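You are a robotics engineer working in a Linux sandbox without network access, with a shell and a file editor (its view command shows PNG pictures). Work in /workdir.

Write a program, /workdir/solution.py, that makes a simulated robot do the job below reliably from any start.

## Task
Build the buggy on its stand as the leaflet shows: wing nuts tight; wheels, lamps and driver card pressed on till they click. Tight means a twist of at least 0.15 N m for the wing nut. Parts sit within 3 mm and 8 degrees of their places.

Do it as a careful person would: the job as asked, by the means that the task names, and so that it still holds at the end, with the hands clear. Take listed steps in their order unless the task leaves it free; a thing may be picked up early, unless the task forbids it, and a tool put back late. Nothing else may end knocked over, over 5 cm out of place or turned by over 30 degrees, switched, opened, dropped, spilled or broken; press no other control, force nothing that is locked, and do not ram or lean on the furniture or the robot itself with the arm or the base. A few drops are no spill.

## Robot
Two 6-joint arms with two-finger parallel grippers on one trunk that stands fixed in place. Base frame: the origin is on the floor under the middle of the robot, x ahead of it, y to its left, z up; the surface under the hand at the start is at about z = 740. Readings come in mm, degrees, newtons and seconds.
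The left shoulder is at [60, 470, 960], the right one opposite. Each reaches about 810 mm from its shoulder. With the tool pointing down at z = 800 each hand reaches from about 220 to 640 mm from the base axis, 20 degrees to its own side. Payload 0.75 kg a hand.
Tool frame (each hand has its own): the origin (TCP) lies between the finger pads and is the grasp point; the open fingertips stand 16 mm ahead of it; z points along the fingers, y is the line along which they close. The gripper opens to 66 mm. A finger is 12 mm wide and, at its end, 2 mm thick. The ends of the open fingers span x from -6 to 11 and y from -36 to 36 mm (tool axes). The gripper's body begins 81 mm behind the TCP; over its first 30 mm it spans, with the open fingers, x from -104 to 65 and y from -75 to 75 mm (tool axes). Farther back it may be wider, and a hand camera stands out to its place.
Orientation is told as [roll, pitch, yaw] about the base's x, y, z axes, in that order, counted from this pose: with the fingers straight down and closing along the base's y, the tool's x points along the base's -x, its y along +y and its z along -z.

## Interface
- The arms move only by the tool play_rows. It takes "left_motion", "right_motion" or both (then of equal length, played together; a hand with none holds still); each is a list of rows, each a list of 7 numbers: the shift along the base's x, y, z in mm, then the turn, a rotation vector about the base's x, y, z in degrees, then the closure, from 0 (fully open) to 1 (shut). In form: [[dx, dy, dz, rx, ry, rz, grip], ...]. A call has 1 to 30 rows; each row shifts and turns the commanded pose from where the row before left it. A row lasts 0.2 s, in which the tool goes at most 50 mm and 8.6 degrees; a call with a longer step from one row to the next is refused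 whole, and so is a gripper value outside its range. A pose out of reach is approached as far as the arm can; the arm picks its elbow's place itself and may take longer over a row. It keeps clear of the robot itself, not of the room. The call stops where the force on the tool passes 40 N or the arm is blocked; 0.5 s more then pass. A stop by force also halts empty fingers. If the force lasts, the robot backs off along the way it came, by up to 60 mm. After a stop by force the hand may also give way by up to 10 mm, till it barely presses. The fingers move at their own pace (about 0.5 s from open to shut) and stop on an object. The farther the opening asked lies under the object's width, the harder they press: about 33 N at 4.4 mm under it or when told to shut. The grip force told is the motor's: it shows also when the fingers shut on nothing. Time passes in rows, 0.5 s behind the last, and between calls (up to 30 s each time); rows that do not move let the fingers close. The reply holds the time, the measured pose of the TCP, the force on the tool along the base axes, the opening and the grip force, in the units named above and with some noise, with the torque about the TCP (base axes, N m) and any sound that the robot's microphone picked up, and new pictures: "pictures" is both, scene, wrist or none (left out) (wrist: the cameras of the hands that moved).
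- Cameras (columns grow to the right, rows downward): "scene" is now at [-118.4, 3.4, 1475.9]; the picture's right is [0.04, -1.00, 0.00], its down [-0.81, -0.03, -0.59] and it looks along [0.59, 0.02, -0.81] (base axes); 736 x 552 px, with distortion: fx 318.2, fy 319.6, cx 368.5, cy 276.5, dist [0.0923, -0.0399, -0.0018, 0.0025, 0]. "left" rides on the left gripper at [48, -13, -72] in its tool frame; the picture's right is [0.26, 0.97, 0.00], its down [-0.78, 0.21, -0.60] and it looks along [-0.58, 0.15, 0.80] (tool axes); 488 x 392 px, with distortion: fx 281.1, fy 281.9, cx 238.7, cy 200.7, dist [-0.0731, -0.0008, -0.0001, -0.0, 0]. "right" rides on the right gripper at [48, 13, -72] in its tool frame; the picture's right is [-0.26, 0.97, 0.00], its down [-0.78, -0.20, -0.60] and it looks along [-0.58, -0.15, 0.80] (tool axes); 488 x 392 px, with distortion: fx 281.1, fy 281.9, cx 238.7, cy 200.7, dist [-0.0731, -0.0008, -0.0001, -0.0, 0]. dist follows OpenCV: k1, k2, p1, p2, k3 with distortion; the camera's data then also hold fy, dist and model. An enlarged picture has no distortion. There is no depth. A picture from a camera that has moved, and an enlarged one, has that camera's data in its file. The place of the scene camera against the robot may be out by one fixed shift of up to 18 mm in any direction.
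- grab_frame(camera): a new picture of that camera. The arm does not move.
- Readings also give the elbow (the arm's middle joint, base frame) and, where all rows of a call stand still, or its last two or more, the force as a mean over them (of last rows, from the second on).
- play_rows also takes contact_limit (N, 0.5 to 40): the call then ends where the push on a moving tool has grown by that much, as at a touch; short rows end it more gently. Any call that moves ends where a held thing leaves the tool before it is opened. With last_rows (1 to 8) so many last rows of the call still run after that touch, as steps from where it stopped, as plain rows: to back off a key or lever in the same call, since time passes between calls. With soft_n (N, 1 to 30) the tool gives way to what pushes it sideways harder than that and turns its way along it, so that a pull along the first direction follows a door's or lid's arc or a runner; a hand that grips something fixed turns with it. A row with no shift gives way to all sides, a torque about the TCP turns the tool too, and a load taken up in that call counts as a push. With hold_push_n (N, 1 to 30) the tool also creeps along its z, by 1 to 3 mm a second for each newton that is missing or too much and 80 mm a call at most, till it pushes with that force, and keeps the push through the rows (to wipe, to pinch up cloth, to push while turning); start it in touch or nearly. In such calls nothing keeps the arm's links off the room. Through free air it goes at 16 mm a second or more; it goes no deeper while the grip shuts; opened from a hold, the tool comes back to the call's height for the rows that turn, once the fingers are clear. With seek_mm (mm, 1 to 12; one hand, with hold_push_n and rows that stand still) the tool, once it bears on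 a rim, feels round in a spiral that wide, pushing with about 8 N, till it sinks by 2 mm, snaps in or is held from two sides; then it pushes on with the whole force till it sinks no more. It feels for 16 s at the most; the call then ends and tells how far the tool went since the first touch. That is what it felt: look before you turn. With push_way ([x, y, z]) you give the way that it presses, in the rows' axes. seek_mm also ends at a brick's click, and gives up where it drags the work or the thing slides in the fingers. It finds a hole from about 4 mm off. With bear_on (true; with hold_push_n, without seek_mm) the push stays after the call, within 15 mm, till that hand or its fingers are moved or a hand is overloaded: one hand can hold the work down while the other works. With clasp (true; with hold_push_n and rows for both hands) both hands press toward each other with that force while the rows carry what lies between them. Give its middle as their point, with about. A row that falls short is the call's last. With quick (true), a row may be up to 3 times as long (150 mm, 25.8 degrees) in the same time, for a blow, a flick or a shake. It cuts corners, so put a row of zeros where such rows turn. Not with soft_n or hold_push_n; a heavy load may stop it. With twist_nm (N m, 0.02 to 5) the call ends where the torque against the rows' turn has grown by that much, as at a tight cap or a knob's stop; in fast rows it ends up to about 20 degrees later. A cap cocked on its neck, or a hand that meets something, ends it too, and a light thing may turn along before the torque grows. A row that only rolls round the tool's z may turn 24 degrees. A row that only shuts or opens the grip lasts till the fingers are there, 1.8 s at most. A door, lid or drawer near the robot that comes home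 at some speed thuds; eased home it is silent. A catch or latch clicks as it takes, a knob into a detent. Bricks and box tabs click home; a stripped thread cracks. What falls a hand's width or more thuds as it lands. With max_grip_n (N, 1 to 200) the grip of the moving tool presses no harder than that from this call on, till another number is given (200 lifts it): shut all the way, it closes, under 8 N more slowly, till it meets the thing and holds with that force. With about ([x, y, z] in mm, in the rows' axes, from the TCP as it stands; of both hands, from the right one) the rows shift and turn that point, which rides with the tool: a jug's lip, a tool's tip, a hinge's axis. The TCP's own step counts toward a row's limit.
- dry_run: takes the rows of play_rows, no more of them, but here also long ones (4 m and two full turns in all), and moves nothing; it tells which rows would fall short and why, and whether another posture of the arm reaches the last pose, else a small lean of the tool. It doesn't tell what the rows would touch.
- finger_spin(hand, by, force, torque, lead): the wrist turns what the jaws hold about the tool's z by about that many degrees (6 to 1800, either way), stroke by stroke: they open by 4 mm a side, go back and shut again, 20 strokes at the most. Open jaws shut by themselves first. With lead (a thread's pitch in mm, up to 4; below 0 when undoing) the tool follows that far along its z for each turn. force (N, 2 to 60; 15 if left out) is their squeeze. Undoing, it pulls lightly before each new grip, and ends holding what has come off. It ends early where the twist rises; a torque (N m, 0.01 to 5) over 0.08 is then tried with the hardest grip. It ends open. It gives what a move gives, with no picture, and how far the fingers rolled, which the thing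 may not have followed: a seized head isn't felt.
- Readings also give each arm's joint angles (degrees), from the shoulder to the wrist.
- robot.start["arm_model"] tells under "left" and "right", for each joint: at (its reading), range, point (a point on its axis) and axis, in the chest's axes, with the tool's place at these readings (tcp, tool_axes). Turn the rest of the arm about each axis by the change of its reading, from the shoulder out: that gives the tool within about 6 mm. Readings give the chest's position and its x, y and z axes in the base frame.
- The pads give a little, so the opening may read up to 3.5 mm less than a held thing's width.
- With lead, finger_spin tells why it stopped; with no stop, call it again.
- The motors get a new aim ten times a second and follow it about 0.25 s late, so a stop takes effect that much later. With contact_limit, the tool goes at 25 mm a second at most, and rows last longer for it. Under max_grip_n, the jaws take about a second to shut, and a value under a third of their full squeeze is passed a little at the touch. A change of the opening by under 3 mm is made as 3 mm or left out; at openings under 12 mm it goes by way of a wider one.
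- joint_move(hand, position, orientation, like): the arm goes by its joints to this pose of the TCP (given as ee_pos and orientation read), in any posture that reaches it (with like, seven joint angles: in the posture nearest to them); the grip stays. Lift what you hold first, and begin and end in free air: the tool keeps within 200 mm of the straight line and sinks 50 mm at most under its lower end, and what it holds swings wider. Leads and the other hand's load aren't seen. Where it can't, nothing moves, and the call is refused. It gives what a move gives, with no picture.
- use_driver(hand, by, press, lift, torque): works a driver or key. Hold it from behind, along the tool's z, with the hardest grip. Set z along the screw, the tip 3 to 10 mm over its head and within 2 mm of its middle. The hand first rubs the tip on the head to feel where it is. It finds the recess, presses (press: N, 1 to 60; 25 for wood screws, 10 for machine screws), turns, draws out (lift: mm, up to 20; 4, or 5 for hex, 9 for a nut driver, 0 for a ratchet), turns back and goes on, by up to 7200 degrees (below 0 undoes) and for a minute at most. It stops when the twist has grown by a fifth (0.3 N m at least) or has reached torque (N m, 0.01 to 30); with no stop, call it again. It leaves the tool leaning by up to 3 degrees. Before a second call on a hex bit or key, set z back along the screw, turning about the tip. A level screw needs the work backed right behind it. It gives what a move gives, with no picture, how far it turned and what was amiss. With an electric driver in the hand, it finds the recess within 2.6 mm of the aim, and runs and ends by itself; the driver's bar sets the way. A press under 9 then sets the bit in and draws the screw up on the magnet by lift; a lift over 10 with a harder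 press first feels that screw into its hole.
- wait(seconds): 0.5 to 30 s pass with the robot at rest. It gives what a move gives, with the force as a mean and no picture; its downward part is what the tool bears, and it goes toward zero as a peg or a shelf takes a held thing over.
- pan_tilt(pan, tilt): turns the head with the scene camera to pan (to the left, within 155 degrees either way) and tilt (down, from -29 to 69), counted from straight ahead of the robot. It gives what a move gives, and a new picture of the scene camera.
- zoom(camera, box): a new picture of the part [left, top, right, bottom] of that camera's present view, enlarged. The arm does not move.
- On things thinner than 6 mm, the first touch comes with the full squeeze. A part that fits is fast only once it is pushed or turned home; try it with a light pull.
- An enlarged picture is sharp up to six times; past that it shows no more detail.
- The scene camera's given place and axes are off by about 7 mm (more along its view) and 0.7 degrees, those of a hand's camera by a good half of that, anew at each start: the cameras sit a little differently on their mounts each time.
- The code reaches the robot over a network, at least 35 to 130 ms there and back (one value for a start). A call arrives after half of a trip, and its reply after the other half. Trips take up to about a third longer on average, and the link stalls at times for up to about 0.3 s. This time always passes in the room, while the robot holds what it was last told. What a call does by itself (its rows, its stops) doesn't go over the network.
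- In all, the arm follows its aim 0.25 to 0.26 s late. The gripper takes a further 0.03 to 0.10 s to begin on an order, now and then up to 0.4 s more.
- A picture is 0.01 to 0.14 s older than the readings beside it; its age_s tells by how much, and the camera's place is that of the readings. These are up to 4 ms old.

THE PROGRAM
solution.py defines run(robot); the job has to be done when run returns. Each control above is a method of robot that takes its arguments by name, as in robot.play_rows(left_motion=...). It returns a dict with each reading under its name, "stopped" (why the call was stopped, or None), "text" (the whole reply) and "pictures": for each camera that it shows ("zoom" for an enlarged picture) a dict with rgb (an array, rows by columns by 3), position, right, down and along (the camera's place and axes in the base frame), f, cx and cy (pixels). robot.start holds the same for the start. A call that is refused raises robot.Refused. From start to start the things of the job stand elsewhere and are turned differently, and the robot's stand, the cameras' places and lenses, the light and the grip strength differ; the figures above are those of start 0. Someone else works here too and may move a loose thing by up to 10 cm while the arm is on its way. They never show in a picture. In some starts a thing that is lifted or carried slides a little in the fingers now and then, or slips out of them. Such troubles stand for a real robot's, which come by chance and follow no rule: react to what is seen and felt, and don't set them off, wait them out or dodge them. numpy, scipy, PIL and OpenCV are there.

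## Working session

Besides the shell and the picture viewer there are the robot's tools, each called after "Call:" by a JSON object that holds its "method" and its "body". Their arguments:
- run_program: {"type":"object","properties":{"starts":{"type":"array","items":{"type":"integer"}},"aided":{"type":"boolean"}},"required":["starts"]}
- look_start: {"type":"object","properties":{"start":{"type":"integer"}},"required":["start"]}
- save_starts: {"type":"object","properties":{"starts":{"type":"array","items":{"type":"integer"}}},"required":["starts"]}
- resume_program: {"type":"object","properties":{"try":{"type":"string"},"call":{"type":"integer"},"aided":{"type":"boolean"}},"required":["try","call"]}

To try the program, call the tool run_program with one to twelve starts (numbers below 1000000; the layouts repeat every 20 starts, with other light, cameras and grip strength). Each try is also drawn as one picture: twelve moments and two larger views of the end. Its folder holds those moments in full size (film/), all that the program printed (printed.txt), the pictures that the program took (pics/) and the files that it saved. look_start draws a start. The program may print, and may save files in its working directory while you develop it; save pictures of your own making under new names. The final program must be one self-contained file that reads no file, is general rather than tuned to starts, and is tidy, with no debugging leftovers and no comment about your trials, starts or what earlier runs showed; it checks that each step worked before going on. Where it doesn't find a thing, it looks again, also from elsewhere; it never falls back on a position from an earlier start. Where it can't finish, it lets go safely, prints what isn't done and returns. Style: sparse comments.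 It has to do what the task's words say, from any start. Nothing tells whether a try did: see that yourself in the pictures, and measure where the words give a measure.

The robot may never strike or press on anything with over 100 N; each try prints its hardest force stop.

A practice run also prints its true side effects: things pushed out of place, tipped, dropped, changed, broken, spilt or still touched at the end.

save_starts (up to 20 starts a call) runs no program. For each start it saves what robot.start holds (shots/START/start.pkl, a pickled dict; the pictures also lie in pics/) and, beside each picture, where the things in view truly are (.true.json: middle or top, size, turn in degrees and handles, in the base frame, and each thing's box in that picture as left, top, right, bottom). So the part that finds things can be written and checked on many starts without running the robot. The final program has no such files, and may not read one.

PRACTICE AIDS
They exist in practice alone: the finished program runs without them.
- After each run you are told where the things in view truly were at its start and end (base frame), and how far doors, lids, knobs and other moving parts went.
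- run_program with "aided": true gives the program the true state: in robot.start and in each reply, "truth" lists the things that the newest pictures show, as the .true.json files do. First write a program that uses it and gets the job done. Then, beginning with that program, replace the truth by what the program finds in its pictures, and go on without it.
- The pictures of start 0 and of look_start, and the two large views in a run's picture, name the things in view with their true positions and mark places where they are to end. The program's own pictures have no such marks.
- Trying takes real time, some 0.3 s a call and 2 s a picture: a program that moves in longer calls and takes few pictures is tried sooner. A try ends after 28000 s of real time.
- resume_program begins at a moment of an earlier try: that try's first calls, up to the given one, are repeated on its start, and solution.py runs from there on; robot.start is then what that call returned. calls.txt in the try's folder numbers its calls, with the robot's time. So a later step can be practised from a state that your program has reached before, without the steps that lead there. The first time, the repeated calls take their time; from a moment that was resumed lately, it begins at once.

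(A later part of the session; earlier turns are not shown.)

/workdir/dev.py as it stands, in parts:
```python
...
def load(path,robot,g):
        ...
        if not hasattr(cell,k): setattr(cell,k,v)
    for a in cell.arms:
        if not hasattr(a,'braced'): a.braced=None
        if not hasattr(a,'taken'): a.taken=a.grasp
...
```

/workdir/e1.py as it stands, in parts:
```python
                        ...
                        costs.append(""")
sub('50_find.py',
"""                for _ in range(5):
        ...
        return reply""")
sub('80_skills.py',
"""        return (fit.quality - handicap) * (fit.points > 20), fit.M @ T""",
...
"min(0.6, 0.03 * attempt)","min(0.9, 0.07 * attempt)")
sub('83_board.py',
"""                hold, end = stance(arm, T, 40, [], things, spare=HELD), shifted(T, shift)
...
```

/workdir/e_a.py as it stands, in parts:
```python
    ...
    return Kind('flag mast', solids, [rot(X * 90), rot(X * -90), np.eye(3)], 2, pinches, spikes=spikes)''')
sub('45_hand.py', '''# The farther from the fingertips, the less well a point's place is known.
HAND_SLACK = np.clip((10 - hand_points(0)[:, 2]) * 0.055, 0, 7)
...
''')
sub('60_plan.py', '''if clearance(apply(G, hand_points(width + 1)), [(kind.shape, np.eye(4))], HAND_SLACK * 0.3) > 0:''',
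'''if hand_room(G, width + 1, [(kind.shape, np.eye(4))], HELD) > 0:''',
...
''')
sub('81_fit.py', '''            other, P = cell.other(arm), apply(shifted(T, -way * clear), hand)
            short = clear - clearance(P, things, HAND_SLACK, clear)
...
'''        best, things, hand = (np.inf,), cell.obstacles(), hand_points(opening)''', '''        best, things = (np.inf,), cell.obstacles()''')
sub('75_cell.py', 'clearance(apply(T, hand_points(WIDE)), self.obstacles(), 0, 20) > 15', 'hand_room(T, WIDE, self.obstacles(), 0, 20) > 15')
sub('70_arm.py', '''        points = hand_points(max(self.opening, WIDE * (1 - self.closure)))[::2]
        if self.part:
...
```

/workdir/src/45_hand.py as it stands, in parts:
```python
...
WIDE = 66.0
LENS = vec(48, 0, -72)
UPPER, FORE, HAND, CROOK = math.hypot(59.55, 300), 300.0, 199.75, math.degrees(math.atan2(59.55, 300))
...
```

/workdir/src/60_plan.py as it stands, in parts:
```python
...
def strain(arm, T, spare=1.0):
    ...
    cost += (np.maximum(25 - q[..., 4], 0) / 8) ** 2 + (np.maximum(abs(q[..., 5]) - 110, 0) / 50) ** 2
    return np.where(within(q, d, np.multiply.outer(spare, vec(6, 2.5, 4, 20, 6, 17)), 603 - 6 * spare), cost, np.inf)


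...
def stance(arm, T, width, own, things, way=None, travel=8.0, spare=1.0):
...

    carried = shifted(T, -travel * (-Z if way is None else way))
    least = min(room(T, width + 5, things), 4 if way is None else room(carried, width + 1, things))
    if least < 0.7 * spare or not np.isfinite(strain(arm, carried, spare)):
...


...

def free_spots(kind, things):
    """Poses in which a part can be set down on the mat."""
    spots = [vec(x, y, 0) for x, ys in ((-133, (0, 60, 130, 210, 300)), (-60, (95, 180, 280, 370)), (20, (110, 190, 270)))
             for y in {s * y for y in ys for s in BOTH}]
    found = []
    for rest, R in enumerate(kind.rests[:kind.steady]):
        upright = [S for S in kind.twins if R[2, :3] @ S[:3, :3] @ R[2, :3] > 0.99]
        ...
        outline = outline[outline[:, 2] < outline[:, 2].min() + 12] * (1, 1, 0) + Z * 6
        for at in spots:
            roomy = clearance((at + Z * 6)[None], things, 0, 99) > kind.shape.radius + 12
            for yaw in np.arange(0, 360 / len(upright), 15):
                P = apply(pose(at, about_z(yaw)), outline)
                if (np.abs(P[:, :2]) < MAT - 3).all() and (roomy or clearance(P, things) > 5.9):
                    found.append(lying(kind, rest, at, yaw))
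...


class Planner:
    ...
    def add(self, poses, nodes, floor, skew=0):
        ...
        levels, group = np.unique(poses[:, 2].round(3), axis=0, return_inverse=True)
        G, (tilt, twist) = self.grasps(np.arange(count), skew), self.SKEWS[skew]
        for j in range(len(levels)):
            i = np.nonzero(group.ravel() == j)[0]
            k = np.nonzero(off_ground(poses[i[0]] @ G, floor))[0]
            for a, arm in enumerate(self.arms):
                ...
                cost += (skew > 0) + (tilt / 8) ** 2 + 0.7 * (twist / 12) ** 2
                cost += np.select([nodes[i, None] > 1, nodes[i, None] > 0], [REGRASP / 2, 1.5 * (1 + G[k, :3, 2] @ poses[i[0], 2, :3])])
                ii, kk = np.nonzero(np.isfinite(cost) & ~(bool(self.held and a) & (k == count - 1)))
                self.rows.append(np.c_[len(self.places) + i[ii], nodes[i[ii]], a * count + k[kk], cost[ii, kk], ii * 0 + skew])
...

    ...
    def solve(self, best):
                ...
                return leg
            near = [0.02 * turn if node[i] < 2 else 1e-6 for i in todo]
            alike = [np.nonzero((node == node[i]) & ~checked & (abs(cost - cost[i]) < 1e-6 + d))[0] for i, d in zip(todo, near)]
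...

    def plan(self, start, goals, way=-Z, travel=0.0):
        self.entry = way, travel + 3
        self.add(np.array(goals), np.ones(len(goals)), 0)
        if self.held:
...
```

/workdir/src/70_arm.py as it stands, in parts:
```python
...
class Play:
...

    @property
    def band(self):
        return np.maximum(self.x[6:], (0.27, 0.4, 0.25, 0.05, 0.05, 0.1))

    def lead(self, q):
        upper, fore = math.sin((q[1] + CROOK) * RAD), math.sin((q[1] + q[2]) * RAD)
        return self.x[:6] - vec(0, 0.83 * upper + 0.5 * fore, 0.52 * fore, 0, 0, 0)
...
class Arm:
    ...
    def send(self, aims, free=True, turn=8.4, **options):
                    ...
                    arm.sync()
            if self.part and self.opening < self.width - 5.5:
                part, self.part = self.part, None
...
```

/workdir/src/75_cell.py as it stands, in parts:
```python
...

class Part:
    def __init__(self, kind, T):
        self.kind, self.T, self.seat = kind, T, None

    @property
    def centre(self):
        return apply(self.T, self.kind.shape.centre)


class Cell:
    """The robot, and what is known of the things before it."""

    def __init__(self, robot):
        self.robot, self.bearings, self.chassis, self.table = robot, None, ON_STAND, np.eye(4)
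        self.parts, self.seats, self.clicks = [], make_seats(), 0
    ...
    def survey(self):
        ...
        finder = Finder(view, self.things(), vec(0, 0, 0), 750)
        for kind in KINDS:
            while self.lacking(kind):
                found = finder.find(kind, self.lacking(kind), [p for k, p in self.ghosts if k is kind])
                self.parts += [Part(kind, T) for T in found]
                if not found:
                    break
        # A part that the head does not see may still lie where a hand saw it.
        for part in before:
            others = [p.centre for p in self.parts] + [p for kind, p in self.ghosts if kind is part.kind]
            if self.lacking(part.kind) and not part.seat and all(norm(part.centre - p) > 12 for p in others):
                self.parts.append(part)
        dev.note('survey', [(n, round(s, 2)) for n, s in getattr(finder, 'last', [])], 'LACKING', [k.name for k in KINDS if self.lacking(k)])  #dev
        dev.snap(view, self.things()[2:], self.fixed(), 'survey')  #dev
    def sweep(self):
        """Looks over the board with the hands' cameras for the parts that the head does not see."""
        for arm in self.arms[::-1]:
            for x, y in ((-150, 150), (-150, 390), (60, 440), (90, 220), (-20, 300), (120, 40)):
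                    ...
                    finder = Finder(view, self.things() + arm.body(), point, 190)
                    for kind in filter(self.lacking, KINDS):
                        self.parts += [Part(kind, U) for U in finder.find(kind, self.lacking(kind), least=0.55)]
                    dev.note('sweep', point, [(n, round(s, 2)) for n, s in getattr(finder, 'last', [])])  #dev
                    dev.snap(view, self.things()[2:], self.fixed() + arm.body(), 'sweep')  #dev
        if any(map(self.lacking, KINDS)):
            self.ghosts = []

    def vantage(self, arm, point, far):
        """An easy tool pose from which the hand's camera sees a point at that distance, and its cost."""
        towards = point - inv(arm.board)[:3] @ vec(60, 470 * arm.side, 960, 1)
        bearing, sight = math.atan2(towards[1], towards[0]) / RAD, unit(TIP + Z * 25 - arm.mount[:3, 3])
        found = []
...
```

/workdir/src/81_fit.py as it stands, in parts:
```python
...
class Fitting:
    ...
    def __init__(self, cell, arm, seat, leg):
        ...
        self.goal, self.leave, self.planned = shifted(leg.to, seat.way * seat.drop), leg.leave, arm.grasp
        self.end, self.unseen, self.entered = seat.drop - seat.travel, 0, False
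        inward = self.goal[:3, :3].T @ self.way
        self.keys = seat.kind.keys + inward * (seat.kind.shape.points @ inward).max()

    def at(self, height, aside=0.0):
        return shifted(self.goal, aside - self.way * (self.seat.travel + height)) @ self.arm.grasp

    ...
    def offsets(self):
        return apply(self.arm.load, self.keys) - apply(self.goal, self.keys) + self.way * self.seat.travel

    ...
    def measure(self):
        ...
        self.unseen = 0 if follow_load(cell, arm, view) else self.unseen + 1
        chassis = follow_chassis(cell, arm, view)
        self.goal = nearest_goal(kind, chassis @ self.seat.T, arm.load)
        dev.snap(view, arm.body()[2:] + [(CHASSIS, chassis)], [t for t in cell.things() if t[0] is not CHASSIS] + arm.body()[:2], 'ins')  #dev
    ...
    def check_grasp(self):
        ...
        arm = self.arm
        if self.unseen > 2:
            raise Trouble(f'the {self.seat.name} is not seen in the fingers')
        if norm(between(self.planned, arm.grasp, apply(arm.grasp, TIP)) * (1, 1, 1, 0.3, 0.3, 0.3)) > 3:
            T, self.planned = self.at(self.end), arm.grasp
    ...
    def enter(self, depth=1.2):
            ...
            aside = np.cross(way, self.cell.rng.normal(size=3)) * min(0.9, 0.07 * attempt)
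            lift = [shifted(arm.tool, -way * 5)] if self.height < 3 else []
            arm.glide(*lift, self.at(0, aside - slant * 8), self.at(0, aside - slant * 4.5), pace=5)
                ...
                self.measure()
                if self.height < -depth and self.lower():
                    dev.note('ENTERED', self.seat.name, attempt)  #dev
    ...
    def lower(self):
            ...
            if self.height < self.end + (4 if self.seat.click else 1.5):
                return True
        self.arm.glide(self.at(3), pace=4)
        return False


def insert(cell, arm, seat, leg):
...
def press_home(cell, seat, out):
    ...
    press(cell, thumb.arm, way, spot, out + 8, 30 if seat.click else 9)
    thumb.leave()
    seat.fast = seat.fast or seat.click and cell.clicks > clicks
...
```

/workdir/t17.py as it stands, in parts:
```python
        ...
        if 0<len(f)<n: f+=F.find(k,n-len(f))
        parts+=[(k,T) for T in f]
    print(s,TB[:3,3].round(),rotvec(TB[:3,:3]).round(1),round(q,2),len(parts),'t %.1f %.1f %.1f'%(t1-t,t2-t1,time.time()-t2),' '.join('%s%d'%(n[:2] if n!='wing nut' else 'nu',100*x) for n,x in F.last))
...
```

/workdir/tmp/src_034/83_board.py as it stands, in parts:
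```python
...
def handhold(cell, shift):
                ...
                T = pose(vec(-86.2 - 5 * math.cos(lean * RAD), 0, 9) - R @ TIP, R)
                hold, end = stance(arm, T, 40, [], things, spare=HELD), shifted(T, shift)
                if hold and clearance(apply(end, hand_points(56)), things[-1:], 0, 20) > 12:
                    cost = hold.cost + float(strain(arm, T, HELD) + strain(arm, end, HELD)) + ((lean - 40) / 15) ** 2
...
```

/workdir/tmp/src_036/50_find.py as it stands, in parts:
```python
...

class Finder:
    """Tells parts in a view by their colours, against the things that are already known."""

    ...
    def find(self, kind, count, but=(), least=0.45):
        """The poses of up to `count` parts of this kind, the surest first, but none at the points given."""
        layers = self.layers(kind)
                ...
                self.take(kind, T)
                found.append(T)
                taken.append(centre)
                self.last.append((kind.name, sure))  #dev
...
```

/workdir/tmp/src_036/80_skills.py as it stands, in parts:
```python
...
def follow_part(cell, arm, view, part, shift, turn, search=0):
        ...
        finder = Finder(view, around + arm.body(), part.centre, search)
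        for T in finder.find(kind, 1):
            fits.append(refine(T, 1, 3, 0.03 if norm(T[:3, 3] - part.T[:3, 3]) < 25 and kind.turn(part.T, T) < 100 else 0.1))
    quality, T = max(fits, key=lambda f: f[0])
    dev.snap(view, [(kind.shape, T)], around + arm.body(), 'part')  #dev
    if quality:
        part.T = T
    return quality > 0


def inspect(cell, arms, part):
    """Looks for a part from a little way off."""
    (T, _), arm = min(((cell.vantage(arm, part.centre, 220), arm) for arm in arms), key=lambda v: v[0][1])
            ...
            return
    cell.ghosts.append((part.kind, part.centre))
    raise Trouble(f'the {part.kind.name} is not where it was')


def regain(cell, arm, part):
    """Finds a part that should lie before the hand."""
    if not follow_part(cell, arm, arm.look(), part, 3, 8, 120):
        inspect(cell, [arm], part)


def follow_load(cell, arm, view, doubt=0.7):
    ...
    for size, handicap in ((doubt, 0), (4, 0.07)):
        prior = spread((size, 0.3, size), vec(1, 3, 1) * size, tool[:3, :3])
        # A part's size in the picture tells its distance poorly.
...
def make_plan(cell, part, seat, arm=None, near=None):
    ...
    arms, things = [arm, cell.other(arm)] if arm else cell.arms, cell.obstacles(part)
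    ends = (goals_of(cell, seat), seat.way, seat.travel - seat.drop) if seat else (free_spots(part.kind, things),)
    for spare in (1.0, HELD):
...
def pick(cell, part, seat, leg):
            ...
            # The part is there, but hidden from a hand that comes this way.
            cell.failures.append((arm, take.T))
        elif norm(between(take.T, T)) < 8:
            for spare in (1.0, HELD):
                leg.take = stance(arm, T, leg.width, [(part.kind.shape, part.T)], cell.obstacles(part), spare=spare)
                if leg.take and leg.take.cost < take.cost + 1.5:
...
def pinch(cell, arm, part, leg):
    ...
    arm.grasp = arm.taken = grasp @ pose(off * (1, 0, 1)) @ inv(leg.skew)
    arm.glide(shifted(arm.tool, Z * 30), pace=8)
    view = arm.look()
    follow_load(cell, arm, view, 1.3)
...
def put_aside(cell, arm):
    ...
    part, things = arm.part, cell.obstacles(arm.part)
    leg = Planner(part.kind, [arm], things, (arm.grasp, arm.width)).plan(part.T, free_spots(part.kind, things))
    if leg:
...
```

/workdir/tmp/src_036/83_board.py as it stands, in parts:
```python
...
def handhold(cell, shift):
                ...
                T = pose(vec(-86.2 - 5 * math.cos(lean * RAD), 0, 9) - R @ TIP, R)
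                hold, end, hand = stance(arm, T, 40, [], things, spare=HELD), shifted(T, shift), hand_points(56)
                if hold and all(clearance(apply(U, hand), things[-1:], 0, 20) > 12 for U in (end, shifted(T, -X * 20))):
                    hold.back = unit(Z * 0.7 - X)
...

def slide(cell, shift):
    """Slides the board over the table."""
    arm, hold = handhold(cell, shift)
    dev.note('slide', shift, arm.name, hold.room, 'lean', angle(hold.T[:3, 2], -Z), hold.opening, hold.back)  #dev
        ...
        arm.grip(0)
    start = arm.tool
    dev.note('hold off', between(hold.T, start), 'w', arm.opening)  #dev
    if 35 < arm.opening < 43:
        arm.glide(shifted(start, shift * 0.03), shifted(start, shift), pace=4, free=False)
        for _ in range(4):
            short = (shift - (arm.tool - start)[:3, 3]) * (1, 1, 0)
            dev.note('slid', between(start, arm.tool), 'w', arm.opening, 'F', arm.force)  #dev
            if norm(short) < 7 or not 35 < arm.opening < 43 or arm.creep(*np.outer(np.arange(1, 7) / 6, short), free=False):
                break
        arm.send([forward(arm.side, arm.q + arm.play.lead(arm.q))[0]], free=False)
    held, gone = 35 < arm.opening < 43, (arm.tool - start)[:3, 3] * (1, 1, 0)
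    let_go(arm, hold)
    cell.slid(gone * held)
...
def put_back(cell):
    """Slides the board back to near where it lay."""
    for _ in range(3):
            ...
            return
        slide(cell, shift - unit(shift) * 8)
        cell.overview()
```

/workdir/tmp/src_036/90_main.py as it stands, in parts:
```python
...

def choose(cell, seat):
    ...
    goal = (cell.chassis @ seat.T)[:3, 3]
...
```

```bash
cd /workdir; awk '$1>=899 && $1<=980' runs/036_start38/log.txt | grep -vE " (look|key|PLACED) " | cut -c1-150 | head -60; ./r show.py 036_start38 899 965 part,held,ins 5 380
```

```text
899 1495s chassis [0.7 -0.4 -0.3 0.1 -0.1 1.2] 0.51 347.64
899 1495s CHECKPOINT DONE battery took 70 real 2961
899 1495s leg flag mast right 3.79 True lean 53.74 open 24 [-0.4 0.2 0.9]
902 1507s part flag mast [2.1 -0.7 0.1 0.3 -1.3 3.5] 0.06 88.09 0
904 1513s part flag mast [-2.4 1.0 -0.0 -0.2 -0.9 1.6] 0.09 76.33 0
904 1513s TROUBLE the flag mast is not where it was
909 1520s survey [('flag mast', 0.61)] LACKING []
909 1520s leg flag mast right 22.35 True lean 44.56 open 18 [0.0 0.0 1.0]
912 1555s part flag mast [-0.4 -1.5 2.2 -6.4 5.3 -1.0] 0.50 129.68 0
912 1555s part flag mast [-58.6 50.5 -1.4 -114.2 -127.8 9.1] 0.39 144.75 0.10
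912 1555s leg flag mast right 13.50 True lean 27.23 open 24 [0.0 0.0 1.0]
914 1588s part flag mast [-3.7 -0.3 -6.3 5.9 3.4 -2.1] 0.42 178.88 0
916 1590s part flag mast [0.1 0.3 2.1 -2.7 0.3 0.4] 0.45 247.57 0
918 1592s pinch off [-0.2 0.3 -0.8 0.2 0.0 -0.0]
919 1593s width 6.60 8
921 1595s load [-1.6 -0.2 0.0 0.6 1.4 1.0] 0.26 211.59 1.69
921 1595s load [-2.1 1.3 -1.0 -20.7 -0.1 9.5] 0.60 208.70 7.35
923 1599s load [0.3 -0.0 -0.1 -0.3 0.2 -0.1] 0.65 214.61 0.29
923 1599s load [0.3 0.0 -0.1 -0.3 0.2 -0.1] 0.65 215.30 0.32
927 1606s part flag mast [11.7 11.1 1.2 -1.4 -0.3 0.9] 0.34 97.29 0
929 1610s part flag mast [12.6 10.0 4.3 -5.3 -0.3 0.7] 0.42 123.44 0
929 1610s leg flag mast right 22.85 True lean 38.77 open 24 [0.0 0.0 1.0]
931 1643s part flag mast [-0.6 1.0 1.0 -1.2 1.5 -0.1] 0.63 116.02 0
931 1643s leg flag mast right 37.40 True lean 19.53 open 13 [0.0 0.0 1.0]
933 1679s part flag mast [1.3 -1.0 -1.3 -0.3 3.3 0.2] 0.45 167.49 0
935 1682s part flag mast [-0.1 0.2 0.2 0.3 -1.1 -0.0] 0.54 225.73 0
936 1683s pinch off [-0.6 -0.5 0.2 -0.4 0.2 0.3]
937 1684s width 6.60 8
939 1686s load [0.5 0.1 0.3 0.5 0.3 0.1] 0.49 177.39 0.63
939 1686s load [0.9 -0.1 0.3 4.4 0.3 1.1] 0.48 177.38 1.68
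942 1694s load [-0.1 -0.1 -0.3 -0.1 8.4 -0.4] 0.66 124.59 2.55
942 1694s load [2.3 -0.3 1.0 -0.2 12.0 0.1] 0.69 116.39 4.42
942 1694s chassis [0.6 -0.4 0.0 0.0 0.0 1.2] 0.00 0
942 1694s    seen aside [-3.8 -13.4 0.0] h [20.2] turn [-8.2 3.7 0.0] F [-1.8 -3.5 4.4]
943 1696s    glide aside [-1.1 -3.1 0.0] h [3.7] turn [-0.3 0.0 0.1] F [-8.0 -10.9 6.2]
944 1696s load [-1.8 -0.0 -1.4 0.1 5.1 -0.7] 0.66 140.97 2.76
944 1696s load [2.0 -0.3 0.6 1.6 11.0 0.1] 0.67 131.07 3.94
944 1696s chassis [0.6 -0.4 0.0 0.0 0.0 1.2] 0.00 0
944 1696s    seen aside [0.5 -0.7 0.0] h [5.4] turn [2.5 -1.8 -0.1] F [-8.0 -10.9 6.2]
945 1697s    creep aside [1.0 0.1 0.0] h [5.3] turn [2.9 -2.1 -0.1] F [-6.9 -9.8 6.3]
946 1698s    creep aside [1.8 1.4 0.0] h [5.0] turn [3.2 -2.4 -0.2] F [-5.9 -9.7 7.8]
947 1699s    creep aside [2.0 2.1 0.0] h [4.9] turn [3.6 -2.7 -0.1] F [-5.1 -7.4 7.9]
948 1700s    glide aside [-0.1 -1.2 0.0] h [5.1] turn [0.2 -0.3 -0.2] F [-7.0 -11.1 6.1]
949 1701s    creep aside [1.1 0.4 0.0] h [4.9] turn [0.4 -0.5 -0.1] F [-7.0 -9.2 7.8]
950 1702s    creep aside [0.9 0.6 0.0] h [4.9] turn [0.5 -0.5 -0.0] F [-7.0 -9.0 8.0]
951 1702s    creep aside [1.2 1.7 0.0] h [4.7] turn [0.9 -0.6 0.1] F [-5.4 -7.3 9.6]
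952 1704s    glide aside [-0.6 -1.6 0.0] h [4.8] turn [-0.1 -0.1 0.2] F [-8.3 -10.5 7.5]
953 1704s    creep aside [0.7 -0.3 0.0] h [4.8] turn [0.1 -0.3 0.1] F [-7.5 -9.9 9.1]
954 1705s    creep aside [1.0 0.6 0.0] h [4.5] turn [0.5 -0.3 0.1] F [-7.6 -9.0 10.3]
955 1706s    creep aside [1.6 1.9 0.0] h [4.5] turn [0.9 -0.5 0.2] F [-5.5 -9.1 10.4]
956 1707s    glide aside [-0.1 -1.6 0.0] h [4.7] turn [0.1 -0.1 0.1] F [-8.0 -9.7 7.9]
957 1707s load [-0.4 -0.1 -0.5 -0.1 8.0 -0.3] 0.68 133.24 2.48
957 1707s load [2.3 -0.2 1.0 0.1 12.3 0.3] 0.67 123.73 4.49
957 1707s chassis [0.6 -0.4 0.0 0.0 0.0 1.2] 0.00 0
957 1707s    seen aside [-1.7 -3.7 0.0] h [3.4] turn [-2.2 1.6 0.3] F [-8.0 -9.7 7.9]
958 1708s    creep aside [0.3 0.5 0.0] h [2.7] turn [-2.2 1.2 0.2] F [-8.7 -11.1 8.7]
959 1709s    creep aside [0.4 0.7 0.0] h [2.6] turn [-2.1 1.3 0.2] F [-5.7 -7.7 8.4]
960 1710s    creep aside [0.3 1.1 0.0] h [2.6] turn [-2.0 1.3 0.3] F [-5.4 -8.5 9.3]
961 1710s    stroke aside [1.4 2.3 0.0] h [2.2] turn [-1.5 1.0 0.3] F [-4.0 -5.8 9.6]
962 1712s    glide aside [-1.1 -5.0 0.0] h [-5.6] turn [-0.7 0.4 -0.2] F [-5.2 -6.9 4.8]
16
```

View /workdir/tmp/a.png

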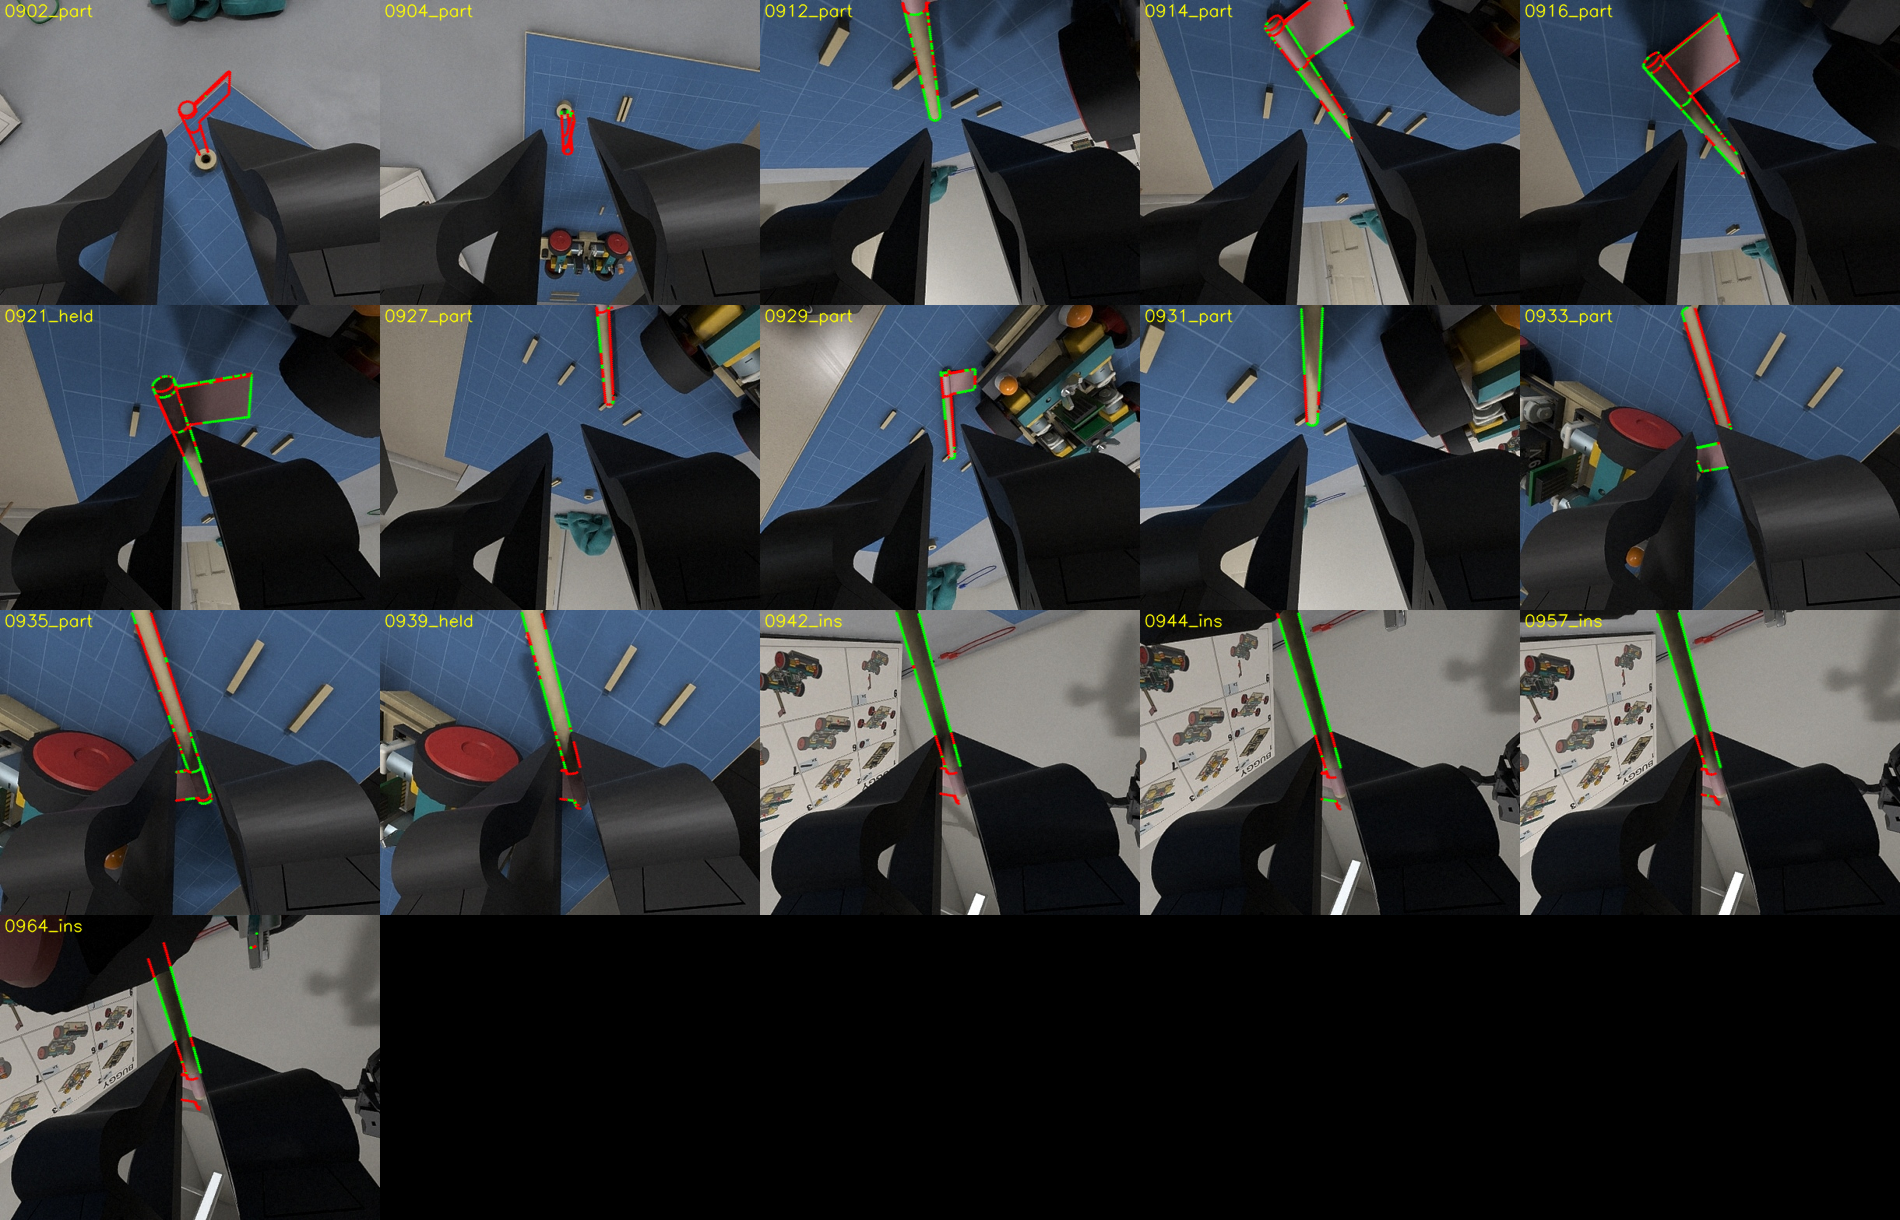

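```bash
cd /workdir; cat > t64.py <<'EOF'
import re,glob,sys,numpy as np,collections
np.set_printoptions(precision=1,suppress=True,linewidth=170)
D=collections.defaultdict(list); E=collections.defaultdict(list)
for f in sum([glob.glob('runs/%s*/log.txt'%a) for a in sys.argv[1:]],[]):
    kind=None; first=False
    for l in open(f):
        m=re.match(r'\d+ \d+s leg (.*) (left|right) ',l)
        if m: kind=m[1]
        m=re.match(r'\d+ \d+s width (\S+) (\S+)',l)
        if m: w=float(m[2]); first=True; rows=[]
        m=re.match(r'(\d+) \d+s load \[(.*)\] (\S+) (\S+)',l)
        if m and first:
            D[kind,w].append(np.r_[np.array(m[2].split(),float),float(m[3])]); first=False
        m=re.match(r'\d+ \d+s ENTERED (.*) (\d+)',l)
        if m: E[m[1].split()[-1]].append(int(m[2]))
for k in sorted(D):
    a=np.array(D[k]); print(k,len(a),'med',np.median(a[:,:6],0),'sd',a[:,:6].std(0),'q %.2f'%a[:,6].mean())
for k in E: print(k,sorted(E[k]))
EOF
./r t64.py 035 036; grep -h "took" runs/036*/log.txt | sed 's/.*DONE //; s/ real.*//' | awk '{n=$NF; $NF=""; k=$(NF-2); a[k]=a[k]" "n} END{for(k in a) print k, a[k]}'
```

```text
('battery', 17.4) 5 med [-0.5 -0.2  0.8 -0.8 -0.7  0.1] sd [0.7 0.2 0.7 1.6 0.5 0.9] q 0.66
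('battery', 26.2) 3 med [-0.4 -0.2  1.2  0.2  0.2  0. ] sd [0.4 0.2 0.7 0.3 0.2 0.4] q 0.88
('bumper', 18.0) 8 med [ 0.2  0.   0.1  0.4 -0.7  0.1] sd [0.6 0.2 0.7 1.5 0.9 0.3] q 0.66
('clamp bar', 16.0) 16 med [-0.1  0.   0.3 -0.8 -0.3 -0.2] sd [0.5 0.1 0.7 1.6 0.6 0.3] q 0.56
('driver card', 30.0) 9 med [-0.7  0.1  0.3  0.2  0.   0.1] sd [0.7 0.2 1.  1.  0.8 1.4] q 0.84
('flag mast', 8.0) 7 med [ 0.  -0.2  0.   0.6  0.2 -0.1] sd [0.7 0.1 0.5 0.8 0.7 0.7] q 0.57
('lamp', 14.0) 28 med [ 0.  -0.1 -1.4  0.  -0.3  0.1] sd [1.  0.2 1.4 0.4 2.6 0.6] q 0.64
('motor', 15.4) 1 med [ 0.4  0.1  1.2 -1.9  0.5  1.1] sd [0. 0. 0. 0. 0. 0.] q 0.84
('motor', 18.7) 34 med [ 0.1  0.   0.4 -0.3  0.   0. ] sd [0.5 0.2 0.4 0.8 0.4 0.4] q 0.80
('wheel', 52.0) 26 med [-0.1  0.1 -0.2  0.2  0.1  0. ] sd [0.5 0.1 1.  0.6 0.4 2.2] q 0.70
('wing nut', 28.0) 23 med [-0.5  0.2  0.1 -0.1 -0.1  0. ] sd [0.4 0.2 0.6 1.1 1.  0.7] q 0.76
motor [0, 0, 0, 0, 0, 0, 0, 0, 0, 0, 0, 0, 0, 0, 0, 0, 1, 1, 1, 1, 1, 1, 1, 1, 1, 1, 1, 2, 3, 3, 4, 9]
bar [0, 0, 0, 0, 0, 0, 0, 1, 1, 1, 1, 1, 2, 3, 3, 4]
nut [0, 0, 0, 0, 0, 0, 0, 0, 0, 1, 1, 1, 1, 1, 2]
wheel [0, 0, 0, 0, 0, 0, 0, 0, 0, 0, 0, 0, 0, 0, 0, 0, 0, 0, 0, 0, 1, 1, 1, 1, 2, 3]
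bumper [0, 0, 0, 0, 0, 0]
lamp [0, 0, 0, 0, 0, 0, 0, 0, 1, 1, 1, 2]
card [0, 0, 0, 0, 1, 1]
battery [0, 0, 1, 2, 4, 6]
mast [0, 0, 1, 2, 4, 9]
battery  157 61 32 70
wheel  47 53 43 40 42 50 86 55 51 47 46 42 44 54 44 48
nut  264 286 254 245 329 274 261 272
motor  29 34 32 31 35 62 25 45 42 30 35 59 26 58 32 26
bumper  35 44 29 39
card  36 71 46 150
mast  38 45 27 325
lamp  75 71 39 89 58 45 74 77
bar  30 28 34 26 36 37 30 29
```

```bash
cd /workdir; cat > e_b.py <<'EOF'
from ed import sub
sub('50_find.py', '''class Finder:
''', '''class Part:
    """A part of the kit, and how sure it is that it lies at T."""
    SURE = 0.62

    def __init__(self, kind, T, sure):
        self.kind, self.T, self.sure, self.seat, self.missed = kind, T, sure, None, 0

    @property
    def centre(self):
        return apply(self.T, self.kind.shape.centre)


class Finder:
''', '''"""The poses of up to `count` parts of this kind, the surest first, but none at the points given."""''',
'''"""Up to `count` parts of this kind, the surest first, but none at the points given."""''',
'''                found.append(T)
                taken''', '''                found.append(Part(kind, T, sure))
                taken''')
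sub('75_cell.py', '''class Part:
    def __init__(self, kind, T):
        self.kind, self.T, self.seat = kind, T, None

    @property
    def centre(self):
        return apply(self.T, self.kind.shape.centre)


''', '',
'''        for kind in KINDS:
            while self.lacking(kind):
                found = finder.find(kind, self.lacking(kind), [p for k, p in self.ghosts if k is kind])
                self.parts += [Part(kind, T) for T in found]
                if not found:
                    break
        # A part that the head does not see may still lie where a hand saw it.
        for part in before:
            others = [p.centre for p in self.parts] + [p for kind, p in self.ghosts if kind is part.kind]
            if self.lacking(part.kind) and not part.seat and all(norm(part.centre - p) > 12 for p in others):
                self.parts.append(part)
''', '''        for kind in filter(self.lacking, KINDS):
            ghosts = [p for k, p in self.ghosts if k is kind]
            found = finder.find(kind, self.lacking(kind), ghosts)
            if 0 < len(found) < self.lacking(kind):
                found += finder.find(kind, self.lacking(kind) - len(found), ghosts)
            # A part that the head does not see well may still lie where a hand saw it.
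            ranked = [(p.sure, p) for p in found] + [(Part.SURE * (p.sure == 1), p) for p in before if p.kind is kind and not p.seat]
            for _, part in sorted(ranked, key=lambda r: -r[0]):
                if self.lacking(kind) and all(norm(part.centre - p) > 12 for p in ghosts + [p.centre for p in self.parts]):
                    self.parts.append(part)
''', '''that the head does not see."""
        for arm''', '''that the head does not see well."""
        for part in [p for p in self.parts if not p.seat and p.sure < Part.SURE]:
            if not inspect(self, self.arms, part):
                self.parts.remove(part)
        for arm''',
'''self.parts += [Part(kind, U) for U in finder.find(kind, self.lacking(kind), least=0.55)]''',
'''for part in finder.find(kind, self.lacking(kind), least=0.55):
                            self.parts += [part] * follow_part(self, arm, view, part, 1, 3)''')
sub('80_skills.py', '''        for T in finder.find(kind, 1):
            fits.append(refine(T, 1, 3, 0.03 if norm(T[:3, 3] - part.T[:3, 3]) < 25 and kind.turn(part.T, T) < 100 else 0.1))
''', '''        for found in finder.find(kind, 1):
            near = norm(found.centre - part.centre) < 25 and kind.turn(part.T, found.T) < 100
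            fits.append(refine(found.T, 1, 3, 0.03 if near else 0.1))
''', '''        part.T = T
    return quality > 0
''', '''        part.T, part.sure = T, 1
    return bool(quality)
''', '''    """Looks for a part from a little way off."""''', '''    """Looks for a part from a little way off. Returns whether it is there."""''',
'''150):
            return
    cell.ghosts.append((part.kind, part.centre))
    raise Trouble(f'the {part.kind.name} is not where it was')
''', '''150):
            return True
    cell.ghosts.append((part.kind, part.centre))
    return False
''', '''    if not follow_part(cell, arm, arm.look(), part, 3, 8, 120):
        inspect(cell, [arm], part)
''', '''    if not follow_part(cell, arm, arm.look(), part, 3, 8, 120) and not inspect(cell, [arm], part):
        raise Trouble(f'the {part.kind.name} is not where it was')
''', 'vec(1, 3, 1) * size', 'vec(1, 3, 0.6) * size',
'''        cell.failures.append((arm, take.T))
        raise Trouble(f'the {part.kind.name} was not caught')
    arm.part, arm.width = part, leg.width
''', '''        cell.failures.append((arm, take.T))
        raise Trouble(f'the {part.kind.name} was not caught')
    arm.part, arm.width, part.sure = part, leg.width, 0
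''', '''    arm.glide(shifted(arm.tool, Z * 30), pace=8)
    view''', '''    lifted, things = shifted(arm.tool, Z * 8), cell.obstacles()
    up = max((Z, take.back), key=lambda way: min(hand_room(shifted(lifted, way * d), leg.width, things, 1, 2) for d in (7, 14, 22)))
    arm.glide(lifted, shifted(lifted, up * 22), pace=8)
    view''')
sub('60_plan.py', '''    return np.where(within(q, d, np.multiply.outer(spare, vec(6, 2.5, 4, 20, 6, 17)), 603 - 6 * spare), cost, np.inf)
''', '''    possible = within(q, d, np.multiply.outer(spare, vec(6, 2.5, 4, 20, 6, 17)), 603 - 6 * spare)
    return np.where(possible & (sight > 0.25), cost, np.inf)
''', '''4 if way is None else room(carried, width + 1, things))''', '''room(carried, width + 1, things))''',
'''        G, (tilt, twist) = self.grasps(np.arange(count), skew), self.SKEWS[skew]
''', '''        G, (tilt, twist) = self.grasps(np.arange(count), skew), self.SKEWS[skew]
        keys = np.einsum('kji,kj->ki', G[:, :3, :3], self.kind.keys.mean(0) - G[:, :3, 3]) - LENS
        blind = keys @ GAZE < 0.87 * np.linalg.norm(keys, axis=1)
''', '''                cost += np.select([nodes[i, None] > 1, nodes[i, None] > 0], [REGRASP / 2, 1.5 * (1 + G[k, :3, 2] @ poses[i[0], 2, :3])])
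''', '''                seated = 1.5 * (1 + G[k, :3, 2] @ poses[i[0], 2, :3]) + np.where(blind[k] & self.seating, np.inf, 0)
                cost += np.select([nodes[i, None] > 1, nodes[i, None] > 0], [REGRASP / 2, seated])
''', '''near = [0.02 * turn if node[i] < 2 else 1e-6 for i in todo]''', '''near = [0.02 * turn * (node[i] <= self.seating) for i in todo]''',
'''        self.entry = way, travel + 3
''', '''        self.entry, self.seating = (way, travel + 3), travel > 0
''')
sub('45_hand.py', 'LENS = vec(48, 0, -72)', 'LENS, GAZE = vec(48, 0, -72), vec(-0.59, 0, 0.81)')
sub('70_arm.py', '''if self.part and self.opening < self.width - 5.5:''', '''if self.part and (self.opening < self.width - 5.5 or 'left the tool' in str(reply['stopped'])):''')
sub('81_fit.py', '''        self.end, self.unseen, self.entered = seat.drop - seat.travel, 0, False
''', '''        self.end, self.unseen, self.lost, self.entered, self.turn = seat.drop - seat.travel, 0, 0, False, 0.0
''', '''    def at(self, height, aside=0.0):
        return shifted(self.goal, aside''', '''    @property
    def target(self):
        return motion(np.r_[0, 0, 0, self.way * self.turn], apply(self.goal, self.keys.mean(0))) @ self.goal

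    def at(self, height, aside=0.0):
        return shifted(self.target, aside''', '''- apply(self.goal, self.keys) + self.way''', '''- apply(self.target, self.keys) + self.way''',
'''        chassis = follow_chassis(cell, arm, view)
        self.goal''', '''        self.lost = 0 if view.sure else self.lost + 1
        chassis = follow_chassis(cell, arm, view)
        self.goal''',
'''        if self.unseen > 2:
            raise Trouble(f'the {self.seat.name} is not seen in the fingers')
''', '''        if self.unseen > 2 or self.lost > 1:
            self.cell.failures.append((arm, self.at(self.end)))
            raise Trouble(f'the {self.seat.name} is not seen at its seat')
''', '''            lift = [''', '''            if len(self.keys) > 1:
                self.turn = self.cell.rng.normal() * min(1.1, 0.11 * attempt) / norm(self.keys[1] - self.keys[0]) / RAD
            lift = [''', '''                if self.height < -depth and self.lower():''', '''                if self.height < -depth and not self.lost and self.lower():''')
sub('90_main.py', '''def choose(cell, seat):''', '''def make_room(cell, part):
    """Lays the nearest loose part aside, if it may be in the fingers' way."""
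    others = [p for p in cell.parts if not p.seat and p is not part and norm(p.centre - part.centre) < 70]
    for other in sorted(others, key=lambda p: (p.kind is MAST, norm(p.centre - part.centre))):
        leg = make_plan(cell, other, None)
        if leg:
            return put_aside(cell, pick(cell, other, None, leg).arm)


def choose(cell, seat):''', '''    for closely in (False, True):
        for part in sorted(cell.loose(seat.kind), key=lambda p: norm(p.centre - goal)):
            if closely:
                inspect(cell, cell.arms, part)
            leg = make_plan(cell, part, seat)
''', '''    for effort in range(3):
        for part in sorted(cell.loose(seat.kind), key=lambda p: norm(p.centre - goal)):
            if effort == 1 and not inspect(cell, cell.arms, part):
                raise Trouble(f'the {part.kind.name} is not where it was')
            if effort == 2 or sum(norm(apply(T, TIP) - part.centre) < 40 for _, T in cell.failures) > 1:
                make_room(cell, part)
            leg = make_plan(cell, part, seat)
''')
sub('50_find.py', ''', self.seat, self.missed = kind, T, sure, None, 0''', ''', self.seat = kind, T, sure, None''')
sub('83_board.py', '''        slide(cell, shift - unit(shift) * 8)
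        cell.overview()
''', '''        thumb = Thumb(cell, cell.arms, [vec(-92.5, 0, 8)], X)
        thumb.come()
        gone = haul(thumb.arm, shift)
        thumb.leave()
        cell.slid(gone)
        cell.overview()
''' .replace('thumb.leave()', "thumb.T = thumb.arm.tool\n        thumb.leave()"), '''def slide(cell, shift):
    """Slides the board over the table."""
''', '''def haul(arm, shift):
    """Moves a hand that takes the board along. Returns how far it went."""
    start, opening = arm.tool, arm.opening
    arm.glide(shifted(start, shift * 0.03), shifted(start, shift), pace=4, free=False)
    for _ in range(4):
        short = (shift - (arm.tool - start)[:3, 3]) * (1, 1, 0)
        dev.note('slid', between(start, arm.tool), 'w', arm.opening, 'F', arm.force)  #dev
        if norm(short) < 7 or arm.opening < opening - 4 or arm.creep(*np.outer(np.arange(1, 7) / 6, short), free=False):
            break
    arm.send([forward(arm.side, arm.q + arm.play.lead(arm.q))[0]], free=False)
    return (arm.tool - start)[:3, 3] * (1, 1, 0)


def pull(cell, shift):
    """Draws the board over the table."""
''', '''    start = arm.tool
    dev.note('hold off', between(hold.T, start), 'w', arm.opening)  #dev
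    if 35 < arm.opening < 43:
        arm.glide(shifted(start, shift * 0.03), shifted(start, shift), pace=4, free=False)
        for _ in range(4):
            short = (shift - (arm.tool - start)[:3, 3]) * (1, 1, 0)
            dev.note('slid', between(start, arm.tool), 'w', arm.opening, 'F', arm.force)  #dev
            if norm(short) < 7 or not 35 < arm.opening < 43 or arm.creep(*np.outer(np.arange(1, 7) / 6, short), free=False):
                break
        arm.send([forward(arm.side, arm.q + arm.play.lead(arm.q))[0]], free=False)
    held, gone = 35 < arm.opening < 43, (arm.tool - start)[:3, 3] * (1, 1, 0)
''', '''    dev.note('hold off', between(hold.T, arm.tool), 'w', arm.opening)  #dev
    gone = haul(arm, shift) if 35 < arm.opening < 43 else np.zeros(3)
    held = 35 < arm.opening < 43
''', '''        slide(cell, shift)
''', '''        pull(cell, shift)
''', '''"""Slides the board back to near where it lay."""''', '''"""Pushes the board back to near where it lay."""''',
'''hold, end, hand = stance(arm, T, 40, [], things, spare=HELD), shifted(T, shift), hand_points(56)
                if hold and all(clearance(apply(U, hand), things[-1:], 0, 20) > 12 for U''', '''hold, end = stance(arm, T, 40, [], things, spare=HELD), shifted(T, shift)
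                if hold and all(hand_room(U, 56, things[-1:], 0, 20) > 12 for U''')
EOF
PYTHONPATH=. python e_b.py; sed -i "s/    for a in cell.arms:\n        if not hasattr(a,'braced')/XX/" dev.py; python - <<'EOF'
s=open('/workdir/dev.py').read()
s=s.replace("    for a in cell.arms:\n        if not hasattr(a,'braced')","    for p in cell.parts:\n        if not hasattr(p,'sure'): p.sure=.7\n    for a in cell.arms:\n        if not hasattr(a,'braced')")
open('/workdir/dev.py','w').write(s)
EOF
sed -i 's/parts+=\[(k,T) for T in f\]/parts+=[(k,p.T) for p in f]/' t17.py
cat > t65.py <<'EOF'
from lib import *
for r in('036_start33/ck_919.pkl','036_start26/ck_890.pkl','036_start38/ck_899.pkl'):
    cell=ck(r); print(r,cell.table[:3,3],cell.arms[0].board[:3,3]); t=Thumb(cell,cell.arms,[vec(-92.5,0,8)],X); print(t.T[:3,:3],t.arm.joints(t.T),t.arm.joints(shifted(t.T,cell.table[:3,3])))
EOF
./r t65.py; timeout 280 ./r t63.py
```

```text
036_start33/ck_919.pkl [118.13   6.34   0.  ] [401.93  -4.69 748.72]
0 0s thumb left 2.17 [-94.1 0.0 8.0] lean 25.00
[[-0.04  0.93  0.37]
 [ 0.98 -0.04  0.21]
 [ 0.21  0.37 -0.91]] [ 72.43  53.29  65.05 -28.98  70.38  -8.16] [ 61.44  66.28  38.61 -28.18  77.79 -24.12]
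036_start26/ck_890.pkl [136.99 -12.15   0.  ] [431.75 102.69 746.06]
0 0s thumb left 1.43 [-93.9 0.0 8.0] lean 25.00
[[-0.    0.91  0.42]
 [ 1.    0.    0.  ]
 [-0.    0.42 -0.91]] [ 64.72  35.19 101.8  -41.7   40.61   6.09] [ 50.98  46.96  77.61 -33.    45.21 -17.48]
036_start38/ck_899.pkl [104.97 -11.17   0.  ] [403.7  107.6  748.92]
0 0s thumb left 2.17 [-94.1 0.0 8.0] lean 25.00
[[-0.04  0.93  0.37]
 [ 0.98 -0.04  0.21]
 [ 0.21  0.37 -0.91]] [ 68.07  39.06  94.   -30.69  53.77   0.04] [ 57.33  47.4   76.8  -30.04  57.21 -13.81]
driver card [  91.94 -359.17    6.06] [-0.04  1.   -0.  ] [ 0.01  0.   -1.  ]
battery [  51.98 -350.33   10.46] [ 0.02 -1.   -0.02] [-0.4   0.01 -0.92]
flag mast [ 116.97 -355.18   52.26] [-0.02  0.01  1.  ] [-0.05 -1.    0.01]
driver card seat [] 1 10s ('right', '25.0', 'r9.4 r5.9 l7.4 l2.3', 'room', 0.8, array([0., 0., 1.]), 'lean', 32, np.int64(40))
driver card seat ['battery'] 1 10s ('right', '20.3', 'r6.6 r4.1 l7.4 l2.3', 'room', 3.7, array([0., 0., 1.]), 'lean', 39, np.int64(46))
driver card seat ['flag mast'] 1 10s ('right', '18.9', 'r5.2 r4.1 l7.4 l2.3', 'room', 1.2, array([0., 0., 1.]), 'lean', 38, np.int64(35))
battery None [] 1 105s ('right', '5.0', 'r3.8 r1.1', 'room', 1.8, array([ 0.16, -0.71,  0.68]), 'lean', 47, np.float64(31.2))
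battery seat [] 1 6s ('right', '13.9', 'r6.5 r4.9 l2.5 l0.0', 'room', 2.9, array([ 0.2 , -0.62,  0.76]), 'lean', 40, np.float64(31.2))
```

```bash
cd /workdir; cat > e_c.py <<'EOF'
from ed import sub
sub('60_plan.py', '''def free_spots(kind, things):
    """Poses in which a part can be set down on the mat."""
''', '''def free_spots(kind, things, near=None):
    """Poses in which a part can be set down on the mat; with `near`, at a few roomy spots near that point only."""
''', '''    found = []
    for rest, R in enumerate(kind.rests[:kind.steady]):''', '''    spots, found = [(at, clearance((at + Z * 6)[None], things[1:], 0, 99) - kind.shape.radius) for at in spots], []
    if near is not None:
        spots = sorted(spots, key=lambda s: norm(s[0] - near) + 10 * max(0, 40 - s[1]))[:5]
    for rest, R in enumerate(kind.rests[:kind.steady]):''', '''        for at in spots:
            roomy = clearance((at + Z * 6)[None], things, 0, 99) > kind.shape.radius + 12
''', '''        for at, _ in spots:
''', '''(roomy or clearance(P, things) > 5.9)''', '''clearance(P, things) > 5.9''')
sub('80_skills.py', '(free_spots(part.kind, things),)', '(free_spots(part.kind, things, part.centre),)', 'plan(part.T, free_spots(part.kind, things))', 'plan(part.T, free_spots(part.kind, things, part.centre))')
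EOF
grep -n "def free_spots" -A18 src/60_plan.py; cat > t66.py <<'EOF'
from lib import *
cell=ck('036_start38/ck_786.pkl'); things=cell.obstacles()
print([round(clearance(vec(x,y,6)[None],things,0,99),1) for x,y in((-133,60),(-60,280),(20,270))])
EOF
./r t66.py
```

```text
92:def free_spots(kind, things):
93-    """Poses in which a part can be set down on the mat."""
94-    spots = [vec(x, y, 0) for x, ys in ((-133, (0, 60, 130, 210, 300)), (-60, (95, 180, 280, 370)), (20, (110, 190, 270)))
95-             for y in {s * y for y in ys for s in BOTH}]
96-    found = []
97-    for rest, R in enumerate(kind.rests[:kind.steady]):
98-        upright = [S for S in kind.twins if R[2, :3] @ S[:3, :3] @ R[2, :3] > 0.99]
99-        outline = apply(R, kind.outline)
100-        outline = outline[outline[:, 2] < outline[:, 2].min() + 12] * (1, 1, 0) + Z * 6
101-        for at in spots:
102-            roomy = clearance((at + Z * 6)[None], things, 0, 99) > kind.shape.radius + 12
103-            for yaw in np.arange(0, 360 / len(upright), 15):
104-                P = apply(pose(at, about_z(yaw)), outline)
105-                if (np.abs(P[:, :2]) < MAT - 3).all() and (roomy or clearance(P, things) > 5.9):
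106-                    found.append(lying(kind, rest, at, yaw))
107-    return np.array(found).reshape(-1, 4, 4)
108-
109-
110-class Planner:
[6.0, 6.0, 6.0]
```

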